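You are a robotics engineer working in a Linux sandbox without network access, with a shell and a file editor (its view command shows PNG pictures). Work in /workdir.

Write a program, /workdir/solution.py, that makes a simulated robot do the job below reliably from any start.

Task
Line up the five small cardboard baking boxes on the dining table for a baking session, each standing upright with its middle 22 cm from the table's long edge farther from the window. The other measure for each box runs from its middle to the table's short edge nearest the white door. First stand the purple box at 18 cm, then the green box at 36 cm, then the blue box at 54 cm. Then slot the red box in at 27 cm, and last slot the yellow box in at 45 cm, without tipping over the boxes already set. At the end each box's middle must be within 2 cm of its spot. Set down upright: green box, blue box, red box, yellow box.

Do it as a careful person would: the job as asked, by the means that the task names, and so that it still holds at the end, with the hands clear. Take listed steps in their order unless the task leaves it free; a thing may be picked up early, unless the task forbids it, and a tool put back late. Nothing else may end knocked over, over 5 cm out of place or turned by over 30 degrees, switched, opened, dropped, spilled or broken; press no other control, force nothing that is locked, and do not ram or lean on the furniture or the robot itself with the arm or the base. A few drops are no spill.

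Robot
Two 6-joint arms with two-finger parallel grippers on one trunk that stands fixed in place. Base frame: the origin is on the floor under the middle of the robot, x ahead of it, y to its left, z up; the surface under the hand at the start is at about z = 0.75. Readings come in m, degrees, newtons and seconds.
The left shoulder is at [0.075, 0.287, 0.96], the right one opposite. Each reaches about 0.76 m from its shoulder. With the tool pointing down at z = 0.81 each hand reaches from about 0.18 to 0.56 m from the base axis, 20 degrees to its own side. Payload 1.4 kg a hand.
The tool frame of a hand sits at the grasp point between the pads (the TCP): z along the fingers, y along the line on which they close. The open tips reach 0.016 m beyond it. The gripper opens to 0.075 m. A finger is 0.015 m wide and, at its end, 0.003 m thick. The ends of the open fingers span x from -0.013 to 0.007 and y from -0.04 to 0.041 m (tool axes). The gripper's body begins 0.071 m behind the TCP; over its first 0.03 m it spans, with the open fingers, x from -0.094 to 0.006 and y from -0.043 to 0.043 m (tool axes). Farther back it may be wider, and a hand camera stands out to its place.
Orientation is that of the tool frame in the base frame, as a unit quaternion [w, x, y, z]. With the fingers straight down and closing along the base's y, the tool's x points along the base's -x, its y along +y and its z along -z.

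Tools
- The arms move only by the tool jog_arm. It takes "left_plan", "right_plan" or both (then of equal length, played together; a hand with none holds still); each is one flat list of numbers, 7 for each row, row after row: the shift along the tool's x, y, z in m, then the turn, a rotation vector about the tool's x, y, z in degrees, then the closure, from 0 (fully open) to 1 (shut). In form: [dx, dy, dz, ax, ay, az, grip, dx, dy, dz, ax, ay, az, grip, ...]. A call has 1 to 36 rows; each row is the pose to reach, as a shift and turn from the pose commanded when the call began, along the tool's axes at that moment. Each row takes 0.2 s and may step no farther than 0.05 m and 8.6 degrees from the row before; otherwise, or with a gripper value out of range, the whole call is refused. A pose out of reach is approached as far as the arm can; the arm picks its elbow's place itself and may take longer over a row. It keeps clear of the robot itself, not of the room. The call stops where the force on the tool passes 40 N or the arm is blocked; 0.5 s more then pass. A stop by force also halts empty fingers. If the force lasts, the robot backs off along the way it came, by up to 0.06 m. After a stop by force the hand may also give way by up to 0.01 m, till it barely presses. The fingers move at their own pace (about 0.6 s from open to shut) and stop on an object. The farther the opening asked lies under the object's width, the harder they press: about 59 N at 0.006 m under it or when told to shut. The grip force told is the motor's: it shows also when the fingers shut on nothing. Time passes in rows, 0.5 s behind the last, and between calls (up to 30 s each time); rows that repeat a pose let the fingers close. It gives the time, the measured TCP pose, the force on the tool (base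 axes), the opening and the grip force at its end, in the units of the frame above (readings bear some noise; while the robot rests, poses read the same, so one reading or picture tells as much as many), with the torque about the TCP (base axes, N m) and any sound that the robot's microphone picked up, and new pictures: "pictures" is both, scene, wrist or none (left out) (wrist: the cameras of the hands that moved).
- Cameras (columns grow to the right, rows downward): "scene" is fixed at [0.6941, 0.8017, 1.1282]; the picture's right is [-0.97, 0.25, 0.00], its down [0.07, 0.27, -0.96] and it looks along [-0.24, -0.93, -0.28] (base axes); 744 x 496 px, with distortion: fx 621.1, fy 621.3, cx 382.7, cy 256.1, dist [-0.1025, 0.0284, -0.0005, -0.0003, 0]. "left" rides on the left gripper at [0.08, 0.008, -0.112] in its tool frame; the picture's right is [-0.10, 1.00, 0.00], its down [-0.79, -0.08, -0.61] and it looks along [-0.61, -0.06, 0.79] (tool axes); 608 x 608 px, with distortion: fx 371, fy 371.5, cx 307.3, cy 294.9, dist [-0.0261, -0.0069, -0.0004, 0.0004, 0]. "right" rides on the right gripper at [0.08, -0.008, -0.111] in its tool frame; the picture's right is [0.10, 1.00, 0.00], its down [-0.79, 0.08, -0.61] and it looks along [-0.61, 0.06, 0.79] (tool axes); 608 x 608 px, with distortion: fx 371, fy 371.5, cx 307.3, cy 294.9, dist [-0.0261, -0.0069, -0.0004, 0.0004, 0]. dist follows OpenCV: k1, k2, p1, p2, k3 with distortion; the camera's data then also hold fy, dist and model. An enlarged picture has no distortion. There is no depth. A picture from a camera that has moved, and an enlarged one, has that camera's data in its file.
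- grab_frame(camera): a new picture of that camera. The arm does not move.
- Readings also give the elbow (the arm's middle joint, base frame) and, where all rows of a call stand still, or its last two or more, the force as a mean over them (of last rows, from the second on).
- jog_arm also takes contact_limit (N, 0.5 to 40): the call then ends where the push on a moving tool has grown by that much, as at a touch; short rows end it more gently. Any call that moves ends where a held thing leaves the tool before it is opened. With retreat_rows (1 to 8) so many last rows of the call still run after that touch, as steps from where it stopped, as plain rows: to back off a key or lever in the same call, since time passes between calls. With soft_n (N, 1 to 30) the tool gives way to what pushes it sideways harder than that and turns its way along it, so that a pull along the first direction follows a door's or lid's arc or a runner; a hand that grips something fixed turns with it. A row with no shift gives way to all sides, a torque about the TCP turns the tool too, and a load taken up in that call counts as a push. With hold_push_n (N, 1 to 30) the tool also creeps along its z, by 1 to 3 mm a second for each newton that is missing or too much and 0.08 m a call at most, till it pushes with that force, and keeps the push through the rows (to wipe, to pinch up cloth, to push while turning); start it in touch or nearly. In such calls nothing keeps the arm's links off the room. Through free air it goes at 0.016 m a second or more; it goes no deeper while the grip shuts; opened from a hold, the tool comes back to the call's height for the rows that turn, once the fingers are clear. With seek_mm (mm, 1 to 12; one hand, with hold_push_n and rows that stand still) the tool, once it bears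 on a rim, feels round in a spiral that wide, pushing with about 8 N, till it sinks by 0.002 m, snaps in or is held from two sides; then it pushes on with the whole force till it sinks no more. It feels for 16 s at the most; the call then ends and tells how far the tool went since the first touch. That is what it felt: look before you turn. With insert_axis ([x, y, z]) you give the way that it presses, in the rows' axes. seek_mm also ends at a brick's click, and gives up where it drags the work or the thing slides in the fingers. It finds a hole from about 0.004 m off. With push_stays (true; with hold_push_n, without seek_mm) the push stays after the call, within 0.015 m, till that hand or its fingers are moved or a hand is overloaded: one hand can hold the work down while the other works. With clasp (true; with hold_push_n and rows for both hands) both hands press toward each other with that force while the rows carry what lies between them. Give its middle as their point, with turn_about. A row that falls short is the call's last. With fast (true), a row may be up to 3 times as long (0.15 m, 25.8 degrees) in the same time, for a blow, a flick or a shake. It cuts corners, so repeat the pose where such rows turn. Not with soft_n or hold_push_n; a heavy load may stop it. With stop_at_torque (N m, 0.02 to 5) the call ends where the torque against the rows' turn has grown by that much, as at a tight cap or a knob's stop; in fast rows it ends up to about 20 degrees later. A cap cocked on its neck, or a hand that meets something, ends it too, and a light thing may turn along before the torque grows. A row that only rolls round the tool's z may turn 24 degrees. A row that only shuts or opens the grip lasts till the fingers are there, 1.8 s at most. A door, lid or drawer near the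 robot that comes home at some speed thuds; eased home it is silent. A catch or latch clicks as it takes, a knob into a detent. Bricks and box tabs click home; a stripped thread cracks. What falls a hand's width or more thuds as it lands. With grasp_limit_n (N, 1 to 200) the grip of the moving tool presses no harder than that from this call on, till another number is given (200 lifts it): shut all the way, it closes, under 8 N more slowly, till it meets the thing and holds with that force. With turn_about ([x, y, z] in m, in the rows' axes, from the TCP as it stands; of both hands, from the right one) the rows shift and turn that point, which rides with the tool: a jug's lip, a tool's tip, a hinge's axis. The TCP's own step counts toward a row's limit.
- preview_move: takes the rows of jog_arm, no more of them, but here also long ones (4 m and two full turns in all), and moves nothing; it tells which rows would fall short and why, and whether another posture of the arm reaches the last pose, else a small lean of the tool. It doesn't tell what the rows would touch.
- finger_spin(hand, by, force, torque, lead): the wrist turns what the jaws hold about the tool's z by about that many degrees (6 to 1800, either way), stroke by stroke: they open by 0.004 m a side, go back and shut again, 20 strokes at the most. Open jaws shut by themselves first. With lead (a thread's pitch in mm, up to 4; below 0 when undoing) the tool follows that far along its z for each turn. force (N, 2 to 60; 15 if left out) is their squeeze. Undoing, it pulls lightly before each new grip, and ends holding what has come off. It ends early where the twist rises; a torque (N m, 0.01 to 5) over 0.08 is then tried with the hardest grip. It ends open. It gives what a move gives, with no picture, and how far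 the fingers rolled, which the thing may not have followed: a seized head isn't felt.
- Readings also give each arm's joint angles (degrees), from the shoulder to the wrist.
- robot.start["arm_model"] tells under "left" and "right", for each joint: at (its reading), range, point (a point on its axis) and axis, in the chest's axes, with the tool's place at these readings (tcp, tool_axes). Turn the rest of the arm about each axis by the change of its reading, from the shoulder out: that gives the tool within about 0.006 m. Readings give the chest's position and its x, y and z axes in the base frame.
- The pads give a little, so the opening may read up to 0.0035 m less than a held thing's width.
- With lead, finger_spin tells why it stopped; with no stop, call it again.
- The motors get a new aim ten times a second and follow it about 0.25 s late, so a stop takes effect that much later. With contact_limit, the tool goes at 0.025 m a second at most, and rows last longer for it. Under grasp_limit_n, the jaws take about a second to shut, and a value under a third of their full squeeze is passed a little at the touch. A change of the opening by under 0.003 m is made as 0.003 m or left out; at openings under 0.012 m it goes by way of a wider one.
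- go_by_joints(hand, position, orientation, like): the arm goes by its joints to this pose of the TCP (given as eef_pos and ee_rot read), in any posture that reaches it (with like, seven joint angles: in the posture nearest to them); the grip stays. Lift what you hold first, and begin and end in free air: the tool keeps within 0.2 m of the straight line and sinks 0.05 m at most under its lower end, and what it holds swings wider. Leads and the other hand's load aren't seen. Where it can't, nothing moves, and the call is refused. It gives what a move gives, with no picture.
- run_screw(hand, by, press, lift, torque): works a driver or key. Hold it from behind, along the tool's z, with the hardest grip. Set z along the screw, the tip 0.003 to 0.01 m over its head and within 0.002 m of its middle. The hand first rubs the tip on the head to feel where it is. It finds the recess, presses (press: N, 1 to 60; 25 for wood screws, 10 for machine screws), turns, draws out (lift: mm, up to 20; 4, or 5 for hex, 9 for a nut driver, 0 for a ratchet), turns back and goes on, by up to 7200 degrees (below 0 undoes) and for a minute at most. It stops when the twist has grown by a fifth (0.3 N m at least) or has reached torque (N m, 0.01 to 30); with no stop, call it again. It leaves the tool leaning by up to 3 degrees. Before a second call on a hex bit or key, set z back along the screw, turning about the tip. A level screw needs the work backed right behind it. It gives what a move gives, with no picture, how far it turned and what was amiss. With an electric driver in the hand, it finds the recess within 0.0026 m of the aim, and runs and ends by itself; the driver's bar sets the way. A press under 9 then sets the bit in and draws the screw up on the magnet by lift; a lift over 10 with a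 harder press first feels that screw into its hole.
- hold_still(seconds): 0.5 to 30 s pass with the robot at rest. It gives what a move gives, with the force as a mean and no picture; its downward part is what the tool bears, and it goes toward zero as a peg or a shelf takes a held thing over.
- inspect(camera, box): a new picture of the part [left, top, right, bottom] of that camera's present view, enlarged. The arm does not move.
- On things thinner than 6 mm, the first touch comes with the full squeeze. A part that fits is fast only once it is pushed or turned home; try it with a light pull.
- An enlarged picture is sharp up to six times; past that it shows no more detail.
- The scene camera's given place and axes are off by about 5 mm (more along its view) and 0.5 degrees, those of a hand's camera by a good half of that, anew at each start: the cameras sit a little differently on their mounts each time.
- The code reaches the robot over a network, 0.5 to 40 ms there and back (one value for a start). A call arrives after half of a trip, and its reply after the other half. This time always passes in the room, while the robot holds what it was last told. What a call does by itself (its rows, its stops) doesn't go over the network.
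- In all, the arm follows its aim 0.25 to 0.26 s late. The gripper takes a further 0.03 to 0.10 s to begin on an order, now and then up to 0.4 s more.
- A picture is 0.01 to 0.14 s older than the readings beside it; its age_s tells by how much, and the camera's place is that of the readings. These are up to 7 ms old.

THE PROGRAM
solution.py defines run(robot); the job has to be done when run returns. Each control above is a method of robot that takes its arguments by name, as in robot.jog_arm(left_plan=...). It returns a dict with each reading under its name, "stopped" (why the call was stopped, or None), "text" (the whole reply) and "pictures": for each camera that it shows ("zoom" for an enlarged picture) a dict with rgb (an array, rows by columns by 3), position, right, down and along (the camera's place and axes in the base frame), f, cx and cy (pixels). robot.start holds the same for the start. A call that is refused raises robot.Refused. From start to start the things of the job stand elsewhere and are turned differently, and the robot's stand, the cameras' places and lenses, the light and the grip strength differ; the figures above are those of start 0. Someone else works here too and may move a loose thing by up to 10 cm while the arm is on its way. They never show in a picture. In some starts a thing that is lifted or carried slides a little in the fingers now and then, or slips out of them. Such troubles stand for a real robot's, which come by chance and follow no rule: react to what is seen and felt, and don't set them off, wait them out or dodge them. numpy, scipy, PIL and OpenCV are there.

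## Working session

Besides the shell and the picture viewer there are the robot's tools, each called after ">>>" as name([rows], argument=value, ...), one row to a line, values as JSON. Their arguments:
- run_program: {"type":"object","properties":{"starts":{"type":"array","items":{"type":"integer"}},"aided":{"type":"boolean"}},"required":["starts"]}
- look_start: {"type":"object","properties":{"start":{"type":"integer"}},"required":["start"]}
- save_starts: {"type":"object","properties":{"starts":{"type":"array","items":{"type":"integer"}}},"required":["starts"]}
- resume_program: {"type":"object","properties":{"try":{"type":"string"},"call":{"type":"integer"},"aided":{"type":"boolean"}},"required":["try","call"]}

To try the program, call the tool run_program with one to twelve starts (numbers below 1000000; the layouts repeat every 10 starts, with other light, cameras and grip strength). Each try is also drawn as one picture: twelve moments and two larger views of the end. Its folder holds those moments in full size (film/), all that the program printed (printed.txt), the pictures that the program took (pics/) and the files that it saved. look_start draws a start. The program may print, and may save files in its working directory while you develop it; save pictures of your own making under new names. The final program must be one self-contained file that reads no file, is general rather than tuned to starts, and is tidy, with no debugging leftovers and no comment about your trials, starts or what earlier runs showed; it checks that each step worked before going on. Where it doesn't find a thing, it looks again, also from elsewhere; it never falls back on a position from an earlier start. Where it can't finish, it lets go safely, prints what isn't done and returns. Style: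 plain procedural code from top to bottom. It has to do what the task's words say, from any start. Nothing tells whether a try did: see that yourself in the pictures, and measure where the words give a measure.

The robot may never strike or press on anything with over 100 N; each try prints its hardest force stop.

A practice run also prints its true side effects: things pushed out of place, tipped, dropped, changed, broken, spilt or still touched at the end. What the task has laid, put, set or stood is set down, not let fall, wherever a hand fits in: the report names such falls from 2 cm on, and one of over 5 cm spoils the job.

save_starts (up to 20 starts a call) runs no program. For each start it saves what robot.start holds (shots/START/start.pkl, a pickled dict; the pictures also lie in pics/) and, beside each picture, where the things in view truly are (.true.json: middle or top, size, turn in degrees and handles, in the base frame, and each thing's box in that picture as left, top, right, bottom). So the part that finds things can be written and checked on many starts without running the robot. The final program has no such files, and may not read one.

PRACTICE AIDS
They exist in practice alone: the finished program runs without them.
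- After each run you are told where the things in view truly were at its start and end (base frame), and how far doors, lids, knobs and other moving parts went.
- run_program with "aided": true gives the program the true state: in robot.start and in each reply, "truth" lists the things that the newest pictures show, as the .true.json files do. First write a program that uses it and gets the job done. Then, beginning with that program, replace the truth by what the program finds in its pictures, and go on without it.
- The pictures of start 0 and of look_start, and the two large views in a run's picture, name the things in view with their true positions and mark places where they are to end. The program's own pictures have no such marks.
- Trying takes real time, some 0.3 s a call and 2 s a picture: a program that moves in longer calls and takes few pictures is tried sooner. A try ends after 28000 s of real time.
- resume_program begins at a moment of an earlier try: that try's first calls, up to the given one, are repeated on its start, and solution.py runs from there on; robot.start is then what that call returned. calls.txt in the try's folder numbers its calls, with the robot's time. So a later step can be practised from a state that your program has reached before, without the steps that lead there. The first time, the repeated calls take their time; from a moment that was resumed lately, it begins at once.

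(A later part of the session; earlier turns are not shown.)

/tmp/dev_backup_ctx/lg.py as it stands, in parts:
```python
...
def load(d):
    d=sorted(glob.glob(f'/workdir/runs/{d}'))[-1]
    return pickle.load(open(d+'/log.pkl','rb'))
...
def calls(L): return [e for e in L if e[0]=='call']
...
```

>>> run_program(starts=[2110,3111,4112,5113,6114,7115,8116,9117,10118,11119])

```text
start 2110: the program ran to its end; ended at 289 s after 84 calls; force stops 0; side effects: none; picture: runs/015_start2110/film.png
truly, at the start (base frame, m): sultanas box middle [0.504, -0.1, 0.815], turned -180.0 degrees; dining table top [0.595, -0.325, 0.75], turned 90.0 degrees; ground almonds box middle [0.586, -0.177, 0.815], turned -180.0 degrees; marzipan box middle [0.7, -0.232, 0.815], turned -180.0 degrees; cake cases box middle [0.591, 0.189, 0.815], turned -180.0 degrees; strawberry jelly box middle [0.604, 0.077, 0.815], turned -180.0 degrees
truly, at the end (base frame, m): sultanas box middle [0.438, 0.118, 0.815], turned -179.0 degrees; dining table top [0.595, -0.325, 0.75], turned 90.0 degrees; ground almonds box middle [0.437, -0.057, 0.815], turned -180.0 degrees; marzipan box middle [0.44, -0.238, 0.815], turned -179.0 degrees; cake cases box middle [0.438, 0.031, 0.815], turned 180.0 degrees; strawberry jelly box middle [0.437, -0.149, 0.815], turned -180.0 degrees; yellow napkin middle [0.4, -0.651, 0.751], its own corners [[0.554, -0.775, 0.751], [0.524, -0.497, 0.75], [0.246, -0.527, 0.75], [0.276, -0.801, 0.75]], 100% lying open
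Done: all five boxes stand at their spots.

start 3111: the program ran to its end; ended at 265 s after 81 calls; force stops 0; side effects: none; picture: runs/015_start3111/film.png
truly, at the start (base frame, m): sultanas box middle [0.673, 0.094, 0.815], turned 180.0 degrees; dining table top [0.595, -0.225, 0.75], turned 90.0 degrees; ground almonds box middle [0.543, -0.069, 0.815], turned 180.0 degrees; marzipan box middle [0.512, -0.204, 0.815], turned -180.0 degrees; cake cases box middle [0.667, 0.277, 0.815], turned 180.0 degrees; strawberry jelly box middle [0.662, 0.16, 0.815], turned 180.0 degrees
truly, at the end (base frame, m): sultanas box middle [0.438, 0.223, 0.815], turned -180.0 degrees; dining table top [0.595, -0.225, 0.75], turned 90.0 degrees; ground almonds box middle [0.437, 0.044, 0.815], turned 180.0 degrees; marzipan box middle [0.435, -0.137, 0.815], turned -180.0 degrees; cake cases box middle [0.442, 0.129, 0.815], turned 180.0 degrees; strawberry jelly box middle [0.436, -0.049, 0.815], turned -180.0 degrees; yellow napkin middle [0.4, -0.551, 0.751], its own corners [[0.554, -0.675, 0.751], [0.524, -0.397, 0.75], [0.246, -0.427, 0.75], [0.275, -0.702, 0.75]], 100% lying open; green breakfast mug middle [0.62, -0.411, 0.796], turned 90.0 degrees
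Done: all five boxes stand at their spots.

start 4112: the program ran to its end; ended at 312 s after 79 calls; force stops 0; side effects: none; picture: runs/015_start4112/film.png
truly, at the start (base frame, m): sultanas box middle [0.613, -0.05, 0.815], turned 180.0 degrees; dining table top [0.495, -0.275, 0.75], turned 90.0 degrees; ground almonds box middle [0.446, -0.131, 0.815], turned 180.0 degrees; marzipan box middle [0.465, -0.307, 0.815], turned -180.0 degrees; cake cases box middle [0.524, 0.107, 0.815], turned 180.0 degrees; strawberry jelly box middle [0.517, 0.044, 0.815], turned 180.0 degrees; blue breakfast bowl middle [0.75, 0.2, 0.782], turned 90.0 degrees; dessert spoon middle [0.75, 0.05, 0.755], turned 90.0 degrees; green breakfast mug middle [0.52, -0.461, 0.796], turned 90.0 degrees
truly, at the end (base frame, m): sultanas box middle [0.34, 0.171, 0.815], turned -180.0 degrees; dining table top [0.495, -0.275, 0.75], turned 90.0 degrees; ground almonds box middle [0.34, -0.011, 0.815], turned -180.0 degrees; marzipan box middle [0.341, -0.191, 0.815], turned -179.0 degrees; cake cases box middle [0.337, 0.08, 0.815], turned -180.0 degrees; strawberry jelly box middle [0.339, -0.099, 0.815], turned -180.0 degrees; yellow napkin middle [0.3, -0.601, 0.751], its own corners [[0.454, -0.725, 0.751], [0.424, -0.447, 0.75], [0.146, -0.477, 0.75], [0.175, -0.752, 0.75]], 100% lying open; green breakfast mug middle [0.52, -0.461, 0.796], turned 90.0 degrees
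truly, parts that move: black pepper lid turns from 0 (shut) to 115 (open) degrees: -0 at the start, -0 to -0 on the way, -0 at the end
Done: all five boxes stand at their spots.

start 5113: the program ran to its end; ended at 277 s after 80 calls; force stops 0; side effects: none; picture: runs/015_start5113/film.png
truly, at the start (base frame, m): sultanas box middle [0.513, -0.04, 0.815], turned 180.0 degrees; ground almonds box middle [0.479, -0.274, 0.815], turned 180.0 degrees; marzipan box middle [0.457, -0.36, 0.815], turned -180.0 degrees; cake cases box middle [0.534, 0.167, 0.815], turned 180.0 degrees; strawberry jelly box middle [0.622, 0.045, 0.815], turned 180.0 degrees; green breakfast mug middle [0.57, -0.511, 0.796], turned 90.0 degrees
truly, at the end (base frame, m): sultanas box middle [0.392, 0.119, 0.815], turned -180.0 degrees; dining table top [0.545, -0.325, 0.75], turned 90.0 degrees; ground almonds box middle [0.397, -0.063, 0.815], turned -179.0 degrees; marzipan box middle [0.391, -0.239, 0.815], turned -180.0 degrees; cake cases box middle [0.392, 0.03, 0.815], turned 180.0 degrees; strawberry jelly box middle [0.391, -0.147, 0.815], turned -179.0 degrees; yellow napkin middle [0.35, -0.651, 0.751], its own corners [[0.504, -0.775, 0.751], [0.474, -0.497, 0.75], [0.196, -0.527, 0.75], [0.225, -0.802, 0.75]], 100% lying open; green breakfast mug middle [0.57, -0.511, 0.796], turned 90.0 degrees
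truly, parts that move: black pepper lid turns from 0 (shut) to 115 (open) degrees: -0 at the start, -0 to -0 on the way, -0 at the end; table salt lid turns from 0 (shut) to 115 (open) degrees: -0 at the start, -0 to -0 on the way, -0 at the end
Done: all five boxes stand at their spots.

start 6114: the program ran to its end; ended at 261 s after 83 calls; force stops 0; side effects: none; picture: runs/015_start6114/film.png
truly, at the start (base frame, m): sultanas box middle [0.502, 0.047, 0.815], turned 180.0 degrees; dining table top [0.545, -0.225, 0.75], turned 90.0 degrees; ground almonds box middle [0.505, -0.167, 0.815], turned 180.0 degrees; marzipan box middle [0.414, -0.224, 0.815], turned -180.0 degrees; cake cases box middle [0.55, 0.214, 0.815], turned 180.0 degrees; strawberry jelly box middle [0.628, 0.136, 0.815], turned 180.0 degrees
truly, at the end (base frame, m): sultanas box middle [0.395, 0.221, 0.815], turned -180.0 degrees; dining table top [0.545, -0.225, 0.75], turned 90.0 degrees; ground almonds box middle [0.391, 0.042, 0.815], turned 180.0 degrees; marzipan box middle [0.387, -0.14, 0.815], turned -180.0 degrees; cake cases box middle [0.389, 0.129, 0.815], turned 180.0 degrees; strawberry jelly box middle [0.388, -0.049, 0.815], turned -180.0 degrees; yellow napkin middle [0.35, -0.551, 0.751], its own corners [[0.504, -0.675, 0.751], [0.474, -0.397, 0.75], [0.196, -0.427, 0.75], [0.225, -0.702, 0.75]], 100% lying open; green breakfast mug middle [0.57, -0.411, 0.796], turned 90.0 degrees
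Done: all five boxes stand at their spots.

start 7115: the program ran to its end; ended at 277 s after 82 calls; force stops 0; side effects: none; picture: runs/015_start7115/film.png
truly, at the start (base frame, m): sultanas box middle [0.587, -0.066, 0.815], turned 180.0 degrees; ground almonds box middle [0.698, -0.105, 0.815], turned 180.0 degrees; marzipan box middle [0.524, -0.249, 0.815], turned -180.0 degrees; cake cases box middle [0.552, 0.173, 0.815], turned 180.0 degrees; strawberry jelly box middle [0.638, 0.099, 0.815], turned 180.0 degrees; green breakfast mug middle [0.62, -0.461, 0.796], turned 90.0 degrees
truly, at the end (base frame, m): sultanas box middle [0.45, 0.169, 0.815], turned -180.0 degrees; dining table top [0.595, -0.275, 0.75], turned 90.0 degrees; ground almonds box middle [0.444, -0.007, 0.815], turned 179.0 degrees; marzipan box middle [0.444, -0.189, 0.815], turned 180.0 degrees; cake cases box middle [0.441, 0.08, 0.815], turned 180.0 degrees; strawberry jelly box middle [0.439, -0.1, 0.815], turned -180.0 degrees; yellow napkin middle [0.4, -0.601, 0.751], its own corners [[0.554, -0.725, 0.751], [0.524, -0.447, 0.75], [0.246, -0.477, 0.75], [0.275, -0.752, 0.75]], 100% lying open; green breakfast mug middle [0.62, -0.461, 0.796], turned 90.0 degrees
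Done: all five boxes stand at their spots.

start 8116: the program ran to its end; ended at 291 s after 89 calls; force stops 0; side effects: none; picture: runs/015_start8116/film.png
truly, at the start (base frame, m): sultanas box middle [0.518, -0.081, 0.815], turned 180.0 degrees; ground almonds box middle [0.51, -0.186, 0.815], turned 180.0 degrees; marzipan box middle [0.435, -0.251, 0.815], turned -180.0 degrees; cake cases box middle [0.554, 0.235, 0.815], turned 180.0 degrees; strawberry jelly box middle [0.497, 0.061, 0.815], turned 180.0 degrees
truly, at the end (base frame, m): sultanas box middle [0.394, 0.171, 0.815], turned -180.0 degrees; dining table top [0.545, -0.275, 0.75], turned 90.0 degrees; ground almonds box middle [0.392, -0.005, 0.815], turned -180.0 degrees; marzipan box middle [0.392, -0.192, 0.815], turned 180.0 degrees; cake cases box middle [0.39, 0.08, 0.815], turned 180.0 degrees; strawberry jelly box middle [0.387, -0.1, 0.815], turned 180.0 degrees; yellow napkin middle [0.35, -0.601, 0.751], its own corners [[0.504, -0.725, 0.751], [0.474, -0.447, 0.75], [0.196, -0.477, 0.75], [0.225, -0.752, 0.75]], 100% lying open; green breakfast mug middle [0.57, -0.461, 0.796], turned 90.0 degrees
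Done: all five boxes stand at their spots.

start 9117: the program ran to its end; ended at 260 s after 77 calls; force stops 0; side effects: none; picture: runs/015_start9117/film.png
truly, at the start (base frame, m): sultanas box middle [0.579, 0.086, 0.815], turned 180.0 degrees; dining table top [0.545, -0.225, 0.75], turned 90.0 degrees; ground almonds box middle [0.528, -0.102, 0.815], turned 180.0 degrees; marzipan box middle [0.634, -0.219, 0.815], turned -180.0 degrees; cake cases box middle [0.58, 0.323, 0.815], turned 180.0 degrees; strawberry jelly box middle [0.579, 0.148, 0.815], turned 180.0 degrees
truly, at the end (base frame, m): sultanas box middle [0.393, 0.221, 0.815], turned 179.0 degrees; dining table top [0.545, -0.225, 0.75], turned 90.0 degrees; ground almonds box middle [0.391, 0.043, 0.815], turned 180.0 degrees; marzipan box middle [0.39, -0.139, 0.815], turned 180.0 degrees; cake cases box middle [0.39, 0.128, 0.815], turned 179.0 degrees; strawberry jelly box middle [0.387, -0.048, 0.815], turned -180.0 degrees; yellow napkin middle [0.35, -0.551, 0.751], its own corners [[0.504, -0.675, 0.751], [0.474, -0.397, 0.75], [0.196, -0.427, 0.75], [0.225, -0.702, 0.75]], 100% lying open; green breakfast mug middle [0.57, -0.411, 0.796], turned 90.0 degrees
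truly, parts that move: black pepper lid turns from 0 (shut) to 115 (open) degrees: -0 at the start, -0 to -0 on the way, -0 at the end
Done: all five boxes stand at their spots.

start 10118: the program ran to its end; ended at 270 s after 80 calls; force stops 0; side effects: none; picture: runs/015_start10118/film.png
truly, at the start (base frame, m): sultanas box middle [0.539, -0.051, 0.815], turned 180.0 degrees; dining table top [0.595, -0.275, 0.75], turned 90.0 degrees; ground almonds box middle [0.652, -0.093, 0.815], turned 180.0 degrees; marzipan box middle [0.568, -0.299, 0.815], turned -180.0 degrees; cake cases box middle [0.631, 0.282, 0.815], turned 180.0 degrees; strawberry jelly box middle [0.629, 0.137, 0.815], turned 180.0 degrees
truly, at the end (base frame, m): sultanas box middle [0.442, 0.171, 0.815], turned 180.0 degrees; dining table top [0.595, -0.275, 0.75], turned 90.0 degrees; ground almonds box middle [0.438, -0.006, 0.815], turned 180.0 degrees; marzipan box middle [0.44, -0.185, 0.815], turned -180.0 degrees; cake cases box middle [0.44, 0.082, 0.815], turned 180.0 degrees; strawberry jelly box middle [0.436, -0.1, 0.815], turned 180.0 degrees; yellow napkin middle [0.4, -0.601, 0.751], its own corners [[0.554, -0.725, 0.751], [0.524, -0.447, 0.75], [0.246, -0.477, 0.75], [0.275, -0.752, 0.75]], 100% lying open; green breakfast mug middle [0.62, -0.461, 0.796], turned 90.0 degrees
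truly, parts that move: black pepper lid turns from 0 (shut) to 115 (open) degrees: -0 at the start, -0 to -0 on the way, -0 at the end; table salt lid turns from 0 (shut) to 115 (open) degrees: -0 at the start, -0 to -0 on the way, -0 at the end
Done: all five boxes stand at their spots.

start 11119: the program ran to its end; ended at 252 s after 72 calls; force stops 0; side effects: none; picture: runs/015_start11119/film.png
truly, at the start (base frame, m): sultanas box middle [0.526, -0.053, 0.815], turned 180.0 degrees; dining table top [0.545, -0.275, 0.75], turned 90.0 degrees; ground almonds box middle [0.592, -0.147, 0.815], turned 180.0 degrees; marzipan box middle [0.563, -0.36, 0.815], turned -180.0 degrees; cake cases box middle [0.665, 0.196, 0.815], turned 180.0 degrees; strawberry jelly box middle [0.609, 0.054, 0.815], turned 180.0 degrees; green breakfast mug middle [0.57, -0.461, 0.796], turned 90.0 degrees
truly, at the end (base frame, m): sultanas box middle [0.391, 0.173, 0.815], turned -180.0 degrees; dining table top [0.545, -0.275, 0.75], turned 90.0 degrees; ground almonds box middle [0.389, -0.007, 0.815], turned 179.0 degrees; marzipan box middle [0.391, -0.186, 0.815], turned -180.0 degrees; cake cases box middle [0.389, 0.079, 0.815], turned 179.0 degrees; strawberry jelly box middle [0.39, -0.1, 0.815], turned -179.0 degrees; yellow napkin middle [0.35, -0.601, 0.751], its own corners [[0.504, -0.725, 0.751], [0.474, -0.447, 0.75], [0.196, -0.477, 0.75], [0.225, -0.752, 0.75]], 100% lying open; green breakfast mug middle [0.57, -0.461, 0.796], turned 90.0 degrees
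truly, parts that move: black pepper lid turns from 0 (shut) to 115 (open) degrees: -0 at the start, -0 to -0 on the way, -0 at the end; table salt lid turns from 0 (shut) to 115 (open) degrees: -0 at the start, -0 to -0 on the way, -0 at the end
Done: all five boxes stand at their spots.
```

```bash
cd /workdir/runs; head -14 015_start4112/calls.txt | cut -c1-200; ls 015_start4112/pics | head -20; for d in 015_*; do echo $d $(grep -c . $d/calls.txt) grips $(grep -c grasp_limit $d/calls.txt) $(grep -i -c -E 'stop|thud|left the tool' $d/calls.txt) $(cat $d/printed.txt); done
```

```text
1 2.0 s jog_arm
2 6.8 s jog_arm
3 9.7 s jog_arm
4 34.4 s jog_arm
5 59.0 s jog_arm
6 91.5 s jog_arm
7 96.6 s jog_arm
8 100.2 s jog_arm
9 103.2 s jog_arm
10 105.4 s jog_arm
11 107.3 s jog_arm
12 111.1 s jog_arm
13 112.7 s jog_arm
14 117.0 s jog_arm
000_left.json
000_left.png
000_right.json
000_right.png
000_scene.json
000_scene.png
001_left.json
001_left.png
001_right.json
001_right.png
002_left.json
002_left.png
002_right.json
002_right.png
004_left.json
004_left.png
004_right.json
004_right.png
005_left.json
005_left.png
015_start10118 80 grips 0 0 Done: all five boxes stand at their spots.
015_start11119 72 grips 0 0 Done: all five boxes stand at their spots.
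015_start2110 84 grips 0 0 Done: all five boxes stand at their spots.
015_start3111 81 grips 0 0 Done: all five boxes stand at their spots.
015_start4112 79 grips 0 0 Done: all five boxes stand at their spots.
015_start5113 80 grips 0 0 Done: all five boxes stand at their spots.
015_start6114 83 grips 0 0 Done: all five boxes stand at their spots.
015_start7115 82 grips 0 0 Done: all five boxes stand at their spots.
015_start8116 89 grips 0 0 Done: all five boxes stand at their spots.
015_start9117 77 grips 0 0 Done: all five boxes stand at their spots.
```

View /workdir/runs/015_start4112/film.png

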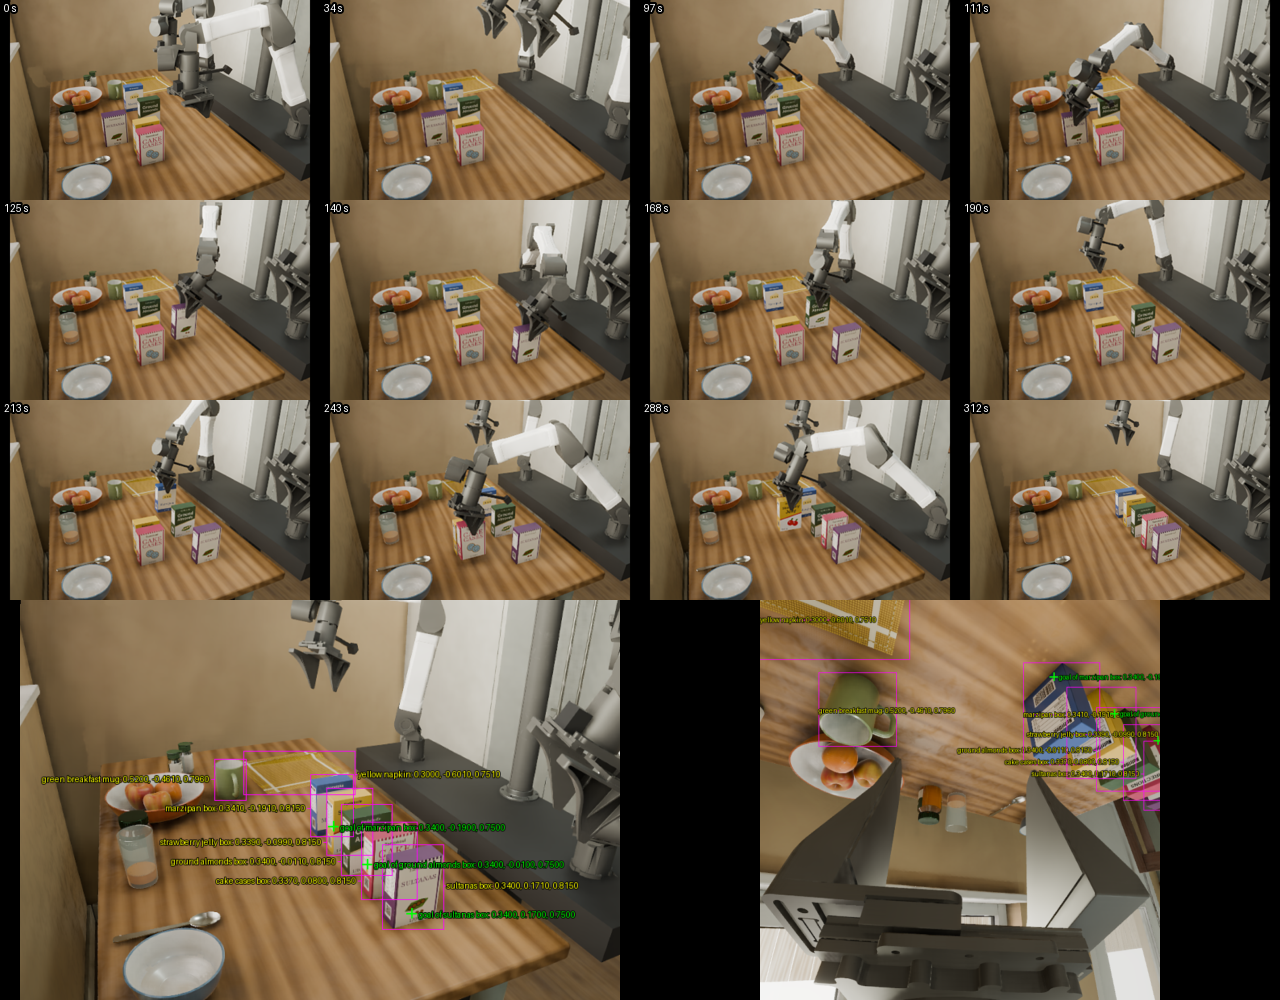

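```bash
cd /workdir/dev; cat > t21.py <<'EOF'
"""from the saved pictures alone: per call B(oth hands), L, R or . (no picture)"""
import glob,sys,os,re
for d in sorted(glob.glob('/workdir/runs/'+sys.argv[1])):
    n=sum(1 for l in open(d+'/calls.txt') if l.strip()); s=''
    for i in range(1,n+1):
        l,r=(os.path.exists('%s/pics/%03d_%s.png'%(d,i,h)) for h in('left','right'))
        s+='B' if l and r else 'L' if l else 'R' if r else '.'
    print(os.path.basename(d),s)
EOF
ls ../runs/015_start8116/pics | grep png | sed 's/.png//' | tr '\n' ' ' | cut -c1-700; echo; python t21.py '015_*'
```

```text
000_left 000_right 000_scene 001_left 001_right 002_left 002_right 004_left 004_right 005_left 005_right 007_left 007_right 009_right 010_right 013_right 014_right 015_right 017_right 018_right 020_right 021_right 025_left 025_right 027_left 027_right 028_left 030_left 033_left 034_left 035_left 039_left 039_right 041_left 041_right 042_right 044_right 047_right 048_right 049_right 051_right 052_right 054_right 058_left 058_right 059_left 059_right 060_right 062_right 065_right 066_right 067_right 069_right 072_left 072_right 074_left 074_right 075_left 076_left 079_left 080_left 081_left 083_left 084_left 085_left 087_left 088_left 089_left 093_left 093_right 094_left 094_right 095_left 097

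015_start10118 BB.BB.B.LL..LLL.LL.LL...BB.RR..RRR.RR.R...BB.RR..RR.RR.RR...BB.LL.L.LLL.LLL.LL..
015_start11119 BB.BB.B.LL..LLL.LL.LL....BB.RR..R.RR.RR.R...BB.RR..R.RR.RR.R..B.BLL..LL.
015_start2110 BB.BB.B.RR..R.RR.RR.RR....BB.RR..R.RR.RR.R...BB.RR..RRR.RRR.R..B.BLL..LLL.LLL.LLL...
015_start3111 BB.BB.B.LL..LL.LL.LL.L...BB.RR..RRR.RR.R...BB.RR..RRR.RRR...BB.LL.L.LLL.LLL.LLLL.
015_start4112 BB.BB.B.B.B.RR.RR..RR.RR.RR.RR...B.BRR..RRR.RRR...BB.RR..RRRR.R..BB.LL.LL.LLLL.
015_start5113 BB.BB.B.RR..RRR.RR.R...B.B.RR..R.RR.RR.RR...B.B.RR..R.RR.RR...BB.LL..LLLL.LLL.LL
015_start6114 BB.BB.B.LL..LLL.LL.L...BB.RR..RRR.RR.R...BB.RR..RRR.RR.R..B.BR.R..RRR.R..B.BLL..LLL
015_start7115 BB.BB.B.LL..LLL.LL.LL...BB.RR..RRR.RR.RR...B.BR.R..RRR.RR...BB.LL..LLL.LLL.LLLL...
015_start8116 BB.BB.B.RR..RRR.RR.RR...B.BL.L..LLL...B.BR.R..RRR.RR.R...BBR.R..RRR.R..B.BLL..LLL.LLL.LLL
015_start9117 BB.BB.B.LL..LLL.LL.LL...B.BR.R..RRR.RR.R...BB.RR..RRR.RR.R...BB.LL.L.LLLL.LL.
```

>>> run_program(starts=[20132,31240,42355,53461,64573,75684,86796,97807,108918,219029,330142,441255])

```text
start 20132: the program ran to its end; ended at 239 s after 75 calls; force stops 0; side effects: none; picture: runs/016_start20132/film.png
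truly, at the start (base frame, m): sultanas box middle [0.613, -0.05, 0.815], turned 180.0 degrees; dining table top [0.495, -0.275, 0.75], turned 90.0 degrees; ground almonds box middle [0.446, -0.131, 0.815], turned 180.0 degrees; marzipan box middle [0.465, -0.307, 0.815], turned -180.0 degrees; cake cases box middle [0.524, 0.107, 0.815], turned 180.0 degrees; strawberry jelly box middle [0.517, 0.044, 0.815], turned 180.0 degrees; green breakfast mug middle [0.52, -0.461, 0.796], turned 90.0 degrees; yellow napkin middle [0.3, -0.601, 0.751], its own corners [[0.454, -0.725, 0.751], [0.424, -0.447, 0.75], [0.146, -0.477, 0.75], [0.175, -0.752, 0.75]], 100% lying open
truly, at the end (base frame, m): sultanas box middle [0.339, 0.171, 0.815], turned -180.0 degrees; dining table top [0.495, -0.275, 0.75], turned 90.0 degrees; ground almonds box middle [0.346, -0.008, 0.815], turned -179.0 degrees; marzipan box middle [0.346, -0.195, 0.815], turned -179.0 degrees; cake cases box middle [0.341, 0.08, 0.815], turned -180.0 degrees; strawberry jelly box middle [0.338, -0.102, 0.815], turned -180.0 degrees; yellow napkin middle [0.3, -0.601, 0.751], its own corners [[0.454, -0.725, 0.751], [0.424, -0.447, 0.75], [0.146, -0.477, 0.75], [0.175, -0.752, 0.75]], 100% lying open; green breakfast mug middle [0.52, -0.461, 0.796], turned 90.0 degrees
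truly, parts that move: black pepper lid turns from 0 (shut) to 115 (open) degrees: -0 at the start, -0 to -0 on the way, -0 at the end
Done: all five boxes stand at their spots.

start 31240: the program ran to its end; ended at 279 s after 83 calls; force stops 0; side effects: none; picture: runs/016_start31240/film.png
truly, at the start (base frame, m): sultanas box middle [0.504, -0.1, 0.815], turned 180.0 degrees; dining table top [0.595, -0.325, 0.75], turned 90.0 degrees; ground almonds box middle [0.586, -0.177, 0.815], turned 180.0 degrees; marzipan box middle [0.7, -0.232, 0.815], turned -180.0 degrees; cake cases box middle [0.591, 0.189, 0.815], turned 180.0 degrees; strawberry jelly box middle [0.604, 0.077, 0.815], turned 180.0 degrees
truly, at the end (base frame, m): sultanas box middle [0.44, 0.121, 0.815], turned 180.0 degrees; dining table top [0.595, -0.325, 0.75], turned 90.0 degrees; ground almonds box middle [0.443, -0.058, 0.815], turned 180.0 degrees; marzipan box middle [0.439, -0.24, 0.815], turned 179.0 degrees; cake cases box middle [0.438, 0.03, 0.815], turned 180.0 degrees; strawberry jelly box middle [0.436, -0.149, 0.815], turned 180.0 degrees; yellow napkin middle [0.4, -0.651, 0.751], its own corners [[0.554, -0.775, 0.751], [0.524, -0.497, 0.75], [0.246, -0.527, 0.75], [0.275, -0.802, 0.75]], 100% lying open
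Done: all five boxes stand at their spots.

start 42355: the program ran to its end; ended at 283 s after 84 calls; force stops 0; side effects: none; picture: runs/016_start42355/film.png
truly, at the start (base frame, m): sultanas box middle [0.587, -0.066, 0.815], turned 180.0 degrees; ground almonds box middle [0.698, -0.105, 0.815], turned 180.0 degrees; marzipan box middle [0.524, -0.249, 0.815], turned -180.0 degrees; cake cases box middle [0.552, 0.173, 0.815], turned 180.0 degrees; strawberry jelly box middle [0.638, 0.099, 0.815], turned 180.0 degrees; green breakfast mug middle [0.62, -0.461, 0.796], turned 90.0 degrees
truly, at the end (base frame, m): sultanas box middle [0.444, 0.169, 0.815], turned -179.0 degrees; dining table top [0.595, -0.275, 0.75], turned 90.0 degrees; ground almonds box middle [0.441, -0.005, 0.815], turned -180.0 degrees; marzipan box middle [0.442, -0.189, 0.815], turned 180.0 degrees; cake cases box middle [0.442, 0.081, 0.815], turned 179.0 degrees; strawberry jelly box middle [0.44, -0.099, 0.815], turned -180.0 degrees; yellow napkin middle [0.4, -0.601, 0.751], its own corners [[0.554, -0.725, 0.751], [0.524, -0.447, 0.75], [0.246, -0.477, 0.75], [0.275, -0.752, 0.75]], 100% lying open; green breakfast mug middle [0.62, -0.461, 0.796], turned 90.0 degrees
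Done: all five boxes stand at their spots.

start 53461: the program ran to its end; ended at 272 s after 84 calls; force stops 0; side effects: none; picture: runs/016_start53461/film.png
truly, at the start (base frame, m): sultanas box middle [0.673, 0.094, 0.815], turned -180.0 degrees; dining table top [0.595, -0.225, 0.75], turned 90.0 degrees; ground almonds box middle [0.543, -0.069, 0.815], turned -180.0 degrees; marzipan box middle [0.512, -0.204, 0.815], turned -180.0 degrees; cake cases box middle [0.667, 0.277, 0.815], turned -180.0 degrees; strawberry jelly box middle [0.662, 0.16, 0.815], turned -180.0 degrees
truly, at the end (base frame, m): sultanas box middle [0.438, 0.222, 0.815], turned -179.0 degrees; dining table top [0.595, -0.225, 0.75], turned 90.0 degrees; ground almonds box middle [0.438, 0.042, 0.815], turned -180.0 degrees; marzipan box middle [0.437, -0.138, 0.815], turned -180.0 degrees; cake cases box middle [0.441, 0.131, 0.815], turned -180.0 degrees; strawberry jelly box middle [0.432, -0.048, 0.815], turned -180.0 degrees; yellow napkin middle [0.4, -0.551, 0.751], its own corners [[0.554, -0.675, 0.751], [0.524, -0.397, 0.75], [0.246, -0.427, 0.75], [0.276, -0.701, 0.75]], 100% lying open; green breakfast mug middle [0.62, -0.411, 0.796], turned 90.0 degrees
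Done: all five boxes stand at their spots.

start 64573: the program ran to its end; ended at 278 s after 83 calls; force stops 0; side effects: none; picture: runs/016_start64573/film.png
truly, at the start (base frame, m): sultanas box middle [0.513, -0.04, 0.815], turned 180.0 degrees; ground almonds box middle [0.479, -0.274, 0.815], turned 180.0 degrees; marzipan box middle [0.457, -0.36, 0.815], turned -180.0 degrees; cake cases box middle [0.534, 0.167, 0.815], turned 180.0 degrees; strawberry jelly box middle [0.622, 0.045, 0.815], turned 180.0 degrees; green breakfast mug middle [0.57, -0.511, 0.796], turned 90.0 degrees
truly, at the end (base frame, m): sultanas box middle [0.391, 0.123, 0.815], turned -179.0 degrees; dining table top [0.545, -0.325, 0.75], turned 90.0 degrees; ground almonds box middle [0.394, -0.056, 0.815], turned -179.0 degrees; marzipan box middle [0.393, -0.24, 0.815], turned -180.0 degrees; cake cases box middle [0.391, 0.03, 0.815], turned 180.0 degrees; strawberry jelly box middle [0.39, -0.15, 0.815], turned -180.0 degrees; yellow napkin middle [0.35, -0.651, 0.751], its own corners [[0.504, -0.775, 0.751], [0.474, -0.497, 0.75], [0.196, -0.527, 0.75], [0.225, -0.802, 0.75]], 100% lying open; green breakfast mug middle [0.57, -0.511, 0.796], turned 90.0 degrees
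truly, parts that move: black pepper lid turns from 0 (shut) to 115 (open) degrees: -0 at the start, -0 to -0 on the way, -0 at the end; table salt lid turns from 0 (shut) to 115 (open) degrees: -0 at the start, -0 to -0 on the way, -0 at the end
Done: all five boxes stand at their spots.

start 75684: the program ran to its end; ended at 238 s after 75 calls; force stops 0; side effects: none; picture: runs/016_start75684/film.png
truly, at the start (base frame, m): sultanas box middle [0.502, 0.047, 0.815], turned -180.0 degrees; dining table top [0.545, -0.225, 0.75], turned 90.0 degrees; ground almonds box middle [0.505, -0.167, 0.815], turned -180.0 degrees; marzipan box middle [0.414, -0.224, 0.815], turned -180.0 degrees; cake cases box middle [0.55, 0.214, 0.815], turned -180.0 degrees; strawberry jelly box middle [0.628, 0.136, 0.815], turned -180.0 degrees; green breakfast mug middle [0.57, -0.411, 0.796], turned 90.0 degrees
truly, at the end (base frame, m): sultanas box middle [0.393, 0.22, 0.815], turned -179.0 degrees; dining table top [0.545, -0.225, 0.75], turned 90.0 degrees; ground almonds box middle [0.393, 0.042, 0.815], turned 180.0 degrees; marzipan box middle [0.39, -0.14, 0.815], turned -180.0 degrees; cake cases box middle [0.388, 0.129, 0.815], turned 180.0 degrees; strawberry jelly box middle [0.388, -0.049, 0.815], turned 180.0 degrees; yellow napkin middle [0.35, -0.551, 0.751], its own corners [[0.504, -0.675, 0.751], [0.474, -0.397, 0.75], [0.196, -0.427, 0.75], [0.226, -0.701, 0.75]], 100% lying open; green breakfast mug middle [0.57, -0.411, 0.796], turned 90.0 degrees
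Done: all five boxes stand at their spots.

start 86796: the program ran to its end; ended at 269 s after 81 calls; force stops 0; side effects: none; picture: runs/016_start86796/film.png
truly, at the start (base frame, m): sultanas box middle [0.518, -0.081, 0.815], turned 180.0 degrees; ground almonds box middle [0.51, -0.186, 0.815], turned 180.0 degrees; marzipan box middle [0.435, -0.251, 0.815], turned -180.0 degrees; cake cases box middle [0.554, 0.235, 0.815], turned 180.0 degrees; strawberry jelly box middle [0.497, 0.061, 0.815], turned 180.0 degrees; yellow napkin middle [0.35, -0.601, 0.751], its own corners [[0.504, -0.725, 0.751], [0.474, -0.447, 0.75], [0.196, -0.477, 0.75], [0.225, -0.752, 0.75]], 100% lying open; green breakfast mug middle [0.57, -0.461, 0.796], turned 90.0 degrees
truly, at the end (base frame, m): sultanas box middle [0.392, 0.17, 0.815], turned -180.0 degrees; dining table top [0.545, -0.275, 0.75], turned 90.0 degrees; ground almonds box middle [0.394, -0.007, 0.815], turned -180.0 degrees; marzipan box middle [0.395, -0.189, 0.815], turned 180.0 degrees; cake cases box middle [0.391, 0.081, 0.815], turned -180.0 degrees; strawberry jelly box middle [0.39, -0.098, 0.815], turned -180.0 degrees; yellow napkin middle [0.35, -0.601, 0.751], its own corners [[0.504, -0.725, 0.751], [0.474, -0.447, 0.75], [0.196, -0.477, 0.75], [0.225, -0.752, 0.75]], 100% lying open; green breakfast mug middle [0.57, -0.461, 0.796], turned 90.0 degrees
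Done: all five boxes stand at their spots.

start 97807: the program ran to its end; ended at 255 s after 76 calls; force stops 0; side effects: none; picture: runs/016_start97807/film.png
truly, at the start (base frame, m): sultanas box middle [0.579, 0.086, 0.815], turned 180.0 degrees; dining table top [0.545, -0.225, 0.75], turned 90.0 degrees; ground almonds box middle [0.528, -0.102, 0.815], turned 180.0 degrees; marzipan box middle [0.634, -0.219, 0.815], turned -180.0 degrees; cake cases box middle [0.58, 0.323, 0.815], turned 180.0 degrees; strawberry jelly box middle [0.579, 0.148, 0.815], turned 180.0 degrees; green breakfast mug middle [0.57, -0.411, 0.796], turned 90.0 degrees
truly, at the end (base frame, m): sultanas box middle [0.391, 0.219, 0.815], turned 180.0 degrees; dining table top [0.545, -0.225, 0.75], turned 90.0 degrees; ground almonds box middle [0.39, 0.041, 0.815], turned 180.0 degrees; marzipan box middle [0.386, -0.139, 0.815], turned -180.0 degrees; cake cases box middle [0.392, 0.128, 0.815], turned -180.0 degrees; strawberry jelly box middle [0.387, -0.05, 0.815], turned -179.0 degrees; yellow napkin middle [0.35, -0.551, 0.751], its own corners [[0.504, -0.675, 0.751], [0.474, -0.397, 0.75], [0.196, -0.427, 0.75], [0.225, -0.702, 0.75]], 100% lying open; green breakfast mug middle [0.57, -0.411, 0.796], turned 90.0 degrees
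truly, parts that move: black pepper lid turns from 0 (shut) to 115 (open) degrees: -0 at the start, -0 to -0 on the way, -0 at the end; table salt lid turns from 0 (shut) to 115 (open) degrees: -0 at the start, -0 to -0 on the way, -0 at the end
Done: all five boxes stand at their spots.

start 108918: the program ran to its end; ended at 302 s after 95 calls; force stops 0; side effects: none; picture: runs/016_start108918/film.png
truly, at the start (base frame, m): sultanas box middle [0.539, -0.051, 0.815], turned 180.0 degrees; dining table top [0.595, -0.275, 0.75], turned 90.0 degrees; ground almonds box middle [0.652, -0.093, 0.815], turned 180.0 degrees; marzipan box middle [0.568, -0.299, 0.815], turned -180.0 degrees; cake cases box middle [0.631, 0.282, 0.815], turned 180.0 degrees; strawberry jelly box middle [0.629, 0.137, 0.815], turned 180.0 degrees
truly, at the end (base frame, m): sultanas box middle [0.441, 0.17, 0.815], turned -180.0 degrees; dining table top [0.595, -0.275, 0.75], turned 90.0 degrees; ground almonds box middle [0.437, -0.007, 0.815], turned 179.0 degrees; marzipan box middle [0.438, -0.187, 0.815], turned 180.0 degrees; cake cases box middle [0.438, 0.08, 0.815], turned 180.0 degrees; strawberry jelly box middle [0.438, -0.098, 0.815], turned -180.0 degrees; yellow napkin middle [0.4, -0.601, 0.751], its own corners [[0.554, -0.725, 0.751], [0.524, -0.447, 0.75], [0.246, -0.477, 0.75], [0.275, -0.752, 0.75]], 100% lying open; green breakfast mug middle [0.62, -0.461, 0.796], turned 90.0 degrees
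truly, parts that move: black pepper lid turns from 0 (shut) to 115 (open) degrees: -0 at the start, -0 to -0 on the way, -0 at the end; table salt lid turns from 0 (shut) to 115 (open) degrees: -0 at the start, -0 to -0 on the way, -0 at the end
Done: all five boxes stand at their spots.

start 219029: the program ran to its end; ended at 301 s after 92 calls; force stops 0; side effects: none; picture: runs/016_start219029/film.png
truly, at the start (base frame, m): sultanas box middle [0.526, -0.053, 0.815], turned 180.0 degrees; dining table top [0.545, -0.275, 0.75], turned 90.0 degrees; ground almonds box middle [0.592, -0.147, 0.815], turned 180.0 degrees; marzipan box middle [0.563, -0.36, 0.815], turned -180.0 degrees; cake cases box middle [0.665, 0.196, 0.815], turned 180.0 degrees; strawberry jelly box middle [0.609, 0.054, 0.815], turned 180.0 degrees
truly, at the end (base frame, m): sultanas box middle [0.392, 0.171, 0.815], turned 179.0 degrees; dining table top [0.545, -0.275, 0.75], turned 90.0 degrees; ground almonds box middle [0.39, -0.007, 0.815], turned 180.0 degrees; marzipan box middle [0.392, -0.186, 0.815], turned 179.0 degrees; cake cases box middle [0.39, 0.08, 0.815], turned 180.0 degrees; strawberry jelly box middle [0.387, -0.1, 0.815], turned 180.0 degrees; yellow napkin middle [0.35, -0.601, 0.751], its own corners [[0.504, -0.725, 0.751], [0.474, -0.447, 0.75], [0.196, -0.477, 0.75], [0.225, -0.752, 0.75]], 100% lying open; green breakfast mug middle [0.57, -0.461, 0.796], turned 90.0 degrees
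truly, parts that move: black pepper lid turns from 0 (shut) to 115 (open) degrees: -0 at the start, -0 to -0 on the way, -0 at the end; table salt lid turns from 0 (shut) to 115 (open) degrees: -0 at the start, -0 to -0 on the way, -0 at the end
Done: all five boxes stand at their spots.

start 330142: the program ran to its end; ended at 241 s after 77 calls; force stops 0; side effects: none; picture: runs/016_start330142/film.png
truly, at the start (base frame, m): sultanas box middle [0.613, -0.05, 0.815], turned 180.0 degrees; ground almonds box middle [0.446, -0.131, 0.815], turned 180.0 degrees; marzipan box middle [0.465, -0.307, 0.815], turned -180.0 degrees; cake cases box middle [0.524, 0.107, 0.815], turned 180.0 degrees; strawberry jelly box middle [0.517, 0.044, 0.815], turned 180.0 degrees; green breakfast mug middle [0.52, -0.461, 0.796], turned 90.0 degrees
truly, at the end (base frame, m): sultanas box middle [0.339, 0.175, 0.815], turned -180.0 degrees; dining table top [0.495, -0.275, 0.75], turned 90.0 degrees; ground almonds box middle [0.344, -0.007, 0.815], turned 180.0 degrees; marzipan box middle [0.34, -0.187, 0.815], turned -180.0 degrees; cake cases box middle [0.339, 0.082, 0.815], turned -180.0 degrees; strawberry jelly box middle [0.336, -0.099, 0.815], turned 180.0 degrees; yellow napkin middle [0.3, -0.601, 0.751], its own corners [[0.454, -0.725, 0.751], [0.424, -0.447, 0.75], [0.146, -0.477, 0.75], [0.175, -0.752, 0.75]], 100% lying open; green breakfast mug middle [0.52, -0.461, 0.796], turned 90.0 degrees
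truly, parts that move: black pepper lid turns from 0 (shut) to 115 (open) degrees: -0 at the start, -0 to -0 on the way, -0 at the end; table salt lid turns from 0 (shut) to 115 (open) degrees: -0 at the start, -0 to -0 on the way, -0 at the end
Done: all five boxes stand at their spots.

start 441255: the program ran to its end; ended at 318 s after 95 calls; force stops 1, the hardest at 40 N; side effects: none; picture: runs/016_start441255/film.png
truly, at the start (base frame, m): sultanas box middle [0.587, -0.066, 0.815], turned 180.0 degrees; ground almonds box middle [0.698, -0.105, 0.815], turned 180.0 degrees; marzipan box middle [0.524, -0.249, 0.815], turned -180.0 degrees; cake cases box middle [0.552, 0.173, 0.815], turned 180.0 degrees; strawberry jelly box middle [0.638, 0.099, 0.815], turned 180.0 degrees; green breakfast mug middle [0.62, -0.461, 0.796], turned 90.0 degrees
truly, at the end (base frame, m): sultanas box middle [0.448, 0.166, 0.815], turned -179.0 degrees; dining table top [0.595, -0.275, 0.75], turned 90.0 degrees; ground almonds box middle [0.447, -0.008, 0.815], turned 179.0 degrees; marzipan box middle [0.442, -0.188, 0.815], turned -180.0 degrees; cake cases box middle [0.439, 0.08, 0.815], turned 180.0 degrees; strawberry jelly box middle [0.441, -0.098, 0.815], turned 180.0 degrees; yellow napkin middle [0.4, -0.601, 0.751], its own corners [[0.554, -0.725, 0.751], [0.524, -0.447, 0.75], [0.246, -0.477, 0.75], [0.275, -0.752, 0.75]], 100% lying open; green breakfast mug middle [0.62, -0.461, 0.796], turned 90.0 degrees
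Done: all five boxes stand at their spots.
```

```bash
cd /workdir/dev; cp ../solution.py final_v1.py; cat vis.py tail.py > ../solution.py; cmp vis.py final_v1.py && echo same
```

```text
same
```

>>> run_program(starts=[441255,108918,219029], aided=true)

```text
start 441255: the program ran to its end; ended at 264 s after 81 calls; force stops 0; side effects: none; picture: runs/017_start441255/film.png
truly, at the start (base frame, m): sultanas box middle [0.587, -0.066, 0.815], turned 180.0 degrees; ground almonds box middle [0.698, -0.105, 0.815], turned 180.0 degrees; marzipan box middle [0.524, -0.249, 0.815], turned -180.0 degrees; cake cases box middle [0.552, 0.173, 0.815], turned 180.0 degrees; strawberry jelly box middle [0.638, 0.099, 0.815], turned 180.0 degrees; green breakfast mug middle [0.62, -0.461, 0.796], turned 90.0 degrees
truly, at the end (base frame, m): sultanas box middle [0.447, 0.17, 0.815], turned -179.0 degrees; dining table top [0.595, -0.275, 0.75], turned 90.0 degrees; ground almonds box middle [0.446, -0.006, 0.815], turned 180.0 degrees; marzipan box middle [0.444, -0.189, 0.815], turned -180.0 degrees; cake cases box middle [0.44, 0.08, 0.815], turned -180.0 degrees; strawberry jelly box middle [0.439, -0.101, 0.815], turned 180.0 degrees; yellow napkin middle [0.4, -0.601, 0.751], its own corners [[0.554, -0.725, 0.751], [0.524, -0.447, 0.75], [0.246, -0.477, 0.75], [0.275, -0.752, 0.75]], 100% lying open; green breakfast mug middle [0.62, -0.461, 0.796], turned 90.0 degrees
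Done: all five boxes stand at their spots.

start 108918: the program ran to its end; ended at 257 s after 84 calls; force stops 0; side effects: none; picture: runs/017_start108918/film.png
truly, at the start (base frame, m): sultanas box middle [0.539, -0.051, 0.815], turned 180.0 degrees; dining table top [0.595, -0.275, 0.75], turned 90.0 degrees; ground almonds box middle [0.652, -0.093, 0.815], turned 180.0 degrees; marzipan box middle [0.568, -0.299, 0.815], turned -180.0 degrees; cake cases box middle [0.631, 0.282, 0.815], turned 180.0 degrees; strawberry jelly box middle [0.629, 0.137, 0.815], turned 180.0 degrees
truly, at the end (base frame, m): sultanas box middle [0.441, 0.171, 0.815], turned 180.0 degrees; dining table top [0.595, -0.275, 0.75], turned 90.0 degrees; ground almonds box middle [0.438, -0.009, 0.815], turned 179.0 degrees; marzipan box middle [0.437, -0.185, 0.815], turned 180.0 degrees; cake cases box middle [0.433, 0.083, 0.815], turned -180.0 degrees; strawberry jelly box middle [0.434, -0.097, 0.815], turned 180.0 degrees; yellow napkin middle [0.4, -0.601, 0.751], its own corners [[0.554, -0.725, 0.751], [0.524, -0.447, 0.75], [0.246, -0.477, 0.75], [0.275, -0.752, 0.75]], 100% lying open; green breakfast mug middle [0.62, -0.461, 0.796], turned 90.0 degrees
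truly, parts that move: black pepper lid turns from 0 (shut) to 115 (open) degrees: -0 at the start, -0 to -0 on the way, -0 at the end; table salt lid turns from 0 (shut) to 115 (open) degrees: -0 at the start, -0 to -0 on the way, -0 at the end
Done: all five boxes stand at their spots.

start 219029: the program ran to its end; ended at 241 s after 76 calls; force stops 0; side effects: none; picture: runs/017_start219029/film.png
truly, at the start (base frame, m): sultanas box middle [0.526, -0.053, 0.815], turned 180.0 degrees; dining table top [0.545, -0.275, 0.75], turned 90.0 degrees; ground almonds box middle [0.592, -0.147, 0.815], turned 180.0 degrees; marzipan box middle [0.563, -0.36, 0.815], turned -180.0 degrees; cake cases box middle [0.665, 0.196, 0.815], turned 180.0 degrees; strawberry jelly box middle [0.609, 0.054, 0.815], turned 180.0 degrees
truly, at the end (base frame, m): sultanas box middle [0.392, 0.171, 0.815], turned 180.0 degrees; dining table top [0.545, -0.275, 0.75], turned 90.0 degrees; ground almonds box middle [0.391, -0.007, 0.815], turned -180.0 degrees; marzipan box middle [0.39, -0.186, 0.815], turned 180.0 degrees; cake cases box middle [0.387, 0.078, 0.815], turned 180.0 degrees; strawberry jelly box middle [0.388, -0.099, 0.815], turned 180.0 degrees; yellow napkin middle [0.35, -0.601, 0.751], its own corners [[0.504, -0.725, 0.751], [0.474, -0.447, 0.75], [0.196, -0.477, 0.75], [0.225, -0.752, 0.75]], 100% lying open; green breakfast mug middle [0.57, -0.461, 0.796], turned 90.0 degrees
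truly, parts that move: black pepper lid turns from 0 (shut) to 115 (open) degrees: -0 at the start, -0 to -0 on the way, -0 at the end; table salt lid turns from 0 (shut) to 115 (open) degrees: -0 at the start, -0 to -0 on the way, -0 at the end
Done: all five boxes stand at their spots.
```

```bash
cd /workdir/dev; cp final_v1.py ../solution.py; cat ../runs/016_start441255/pics/009_left.json | head -c 600; echo; cat > t22.py <<'EOF'
"""TCP track from the saved pictures"""
import glob,sys,os,json,numpy as np
d='/workdir/runs/'+sys.argv[1]; out=[]
for f in sorted(glob.glob(d+'/pics/*.json')):
    b=os.path.basename(f)
    if 'scene' in b or 'true' in b: continue
    j=json.load(open(f)); R=np.array([j['right'],j['down'],j['along']]).T; s=1 if 'left' in b else -1
    M=np.array([[-.1*s,1,0],[-.79,-.08*s,-.61],[-.61,-.06*s,.79]]).T; T=R@np.linalg.inv(M); p=np.array(j['position'])-T@[.08,.008*s,-.112]
    if os.path.exists(f.replace('left','right') if s>0 else f.replace('right','left')):
        if s>0: out.append('\n%sB'%b[:3].lstrip('0'))
    else: out.append('%s%s(%.0f,%.0f,%.0f)'%(b[:3].lstrip('0'),b[4].upper(),*(p*1000)))
print(' '.join(out))
EOF
python t22.py 016_start441255; cut -d' ' -f1,2 ../runs/016_start441255/calls.txt | tr '\n' ';'
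```

```text
{"position": [0.415, -0.0694, 0.9233], "right": [0.07, 0.9944, 0.0803], "down": [-0.0185, -0.0792, 0.9967], "along": [0.9974, -0.0712, 0.0129], "f": 371.0, "cx": 307.3, "cy": 294.9, "fy": 371.5, "dist": [-0.0261, -0.0069, -0.0004, 0.0004, 0], "model": "radial", "age_s": 0.037}

B 
1B 
2B 
4B 
5B 
7B 9L(553,-79,920) 10L(558,-71,920) 11L(579,-71,863) 14L(578,-70,882) 16L(584,-78,895) 17L(481,14,885) 19L(412,114,894) 20L(437,165,895) 22L(444,164,870) 
26B 
27B 29R(671,-103,909) 30R(700,-104,849) 33R(693,-106,855) 34R(696,-106,862) 35R(701,-104,878) 37R(604,-69,883) 38R(505,-58,881) 40R(448,-9,877) 41R(439,-5,876) 42R(442,-6,877) 44R(451,-2,856) 45R(449,-6,847) 
49B 
50B 52R(516,-251,916) 53R(524,-244,850) 56R(515,-246,859) 57R(522,-246,878) 58R(444,-188,882) 60R(443,-186,857) 61R(441,-184,850) 
65B 
66B 68L(541,170,924) 69L(555,172,861) 72L(547,175,869) 73L(550,172,886) 74L(541,260,890) 75L(441,261,889) 77L(344,250,887) 78L(304,154,889) 79L(354,73,889) 81L(435,73,887) 82L(441,73,862) 
85B 
87B 88L(606,95,928) 89L(624,95,866) 92L(623,97,891) 93L(636,92,920) 94L(630,94,894) 
98B 
100B 101L(595,101,929) 102L(614,102,868) 105L(606,106,882) 106L(612,101,894) 107L(591,198,881) 108L(509,260,894) 109L(409,259,894) 111L(314,228,897) 112L(283,130,896) 113L(285,34,899) 114L(287,-67,898) 116L(377,-118,901) 117L(427,-108,900) 118L(427,-111,871) 
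121B
1 2.0;2 6.7;3 9.6;4 30.4;5 44.3;6 46.0;7 47.6;8 50.0;9 53.7;10 55.3;11 57.8;12 62.6;13 66.5;14 70.4;15 73.8;16 76.1;17 78.2;18 80.5;19 86.5;20 88.3;21 90.8;22 94.5;23 96.1;24 98.0;25 99.7;26 103.5;27 107.1;28 110.3;29 112.3;30 114.2;31 117.0;32 120.1;33 121.6;34 123.7;35 126.3;36 131.5;37 134.3;38 137.6;39 141.7;40 143.2;41 145.7;42 150.6;43 155.3;44 158.6;45 162.0;46 164.1;47 166.4;48 172.4;49 174.4;50 177.3;51 183.1;52 184.8;53 188.1;54 192.3;55 195.7;56 200.4;57 205.0;58 208.8;59 212.5;60 215.3;61 217.3;62 219.4;63 221.8;64 226.7;65 228.4;66 231.1;67 235.5;68 237.0;69 239.1;70 242.2;71 244.2;72 245.5;73 247.7;74 250.6;75 255.9;76 258.0;77 260.6;78 264.5;79 266.1;80 268.2;81 272.3;82 276.3;83 280.0;84 283.8;85 289.1;86 293.1;87 297.3;88 301.7;89 304.7;90 307.4;91 308.9;92 311.0;93 314.2;94 315.7;95 318.1;
```

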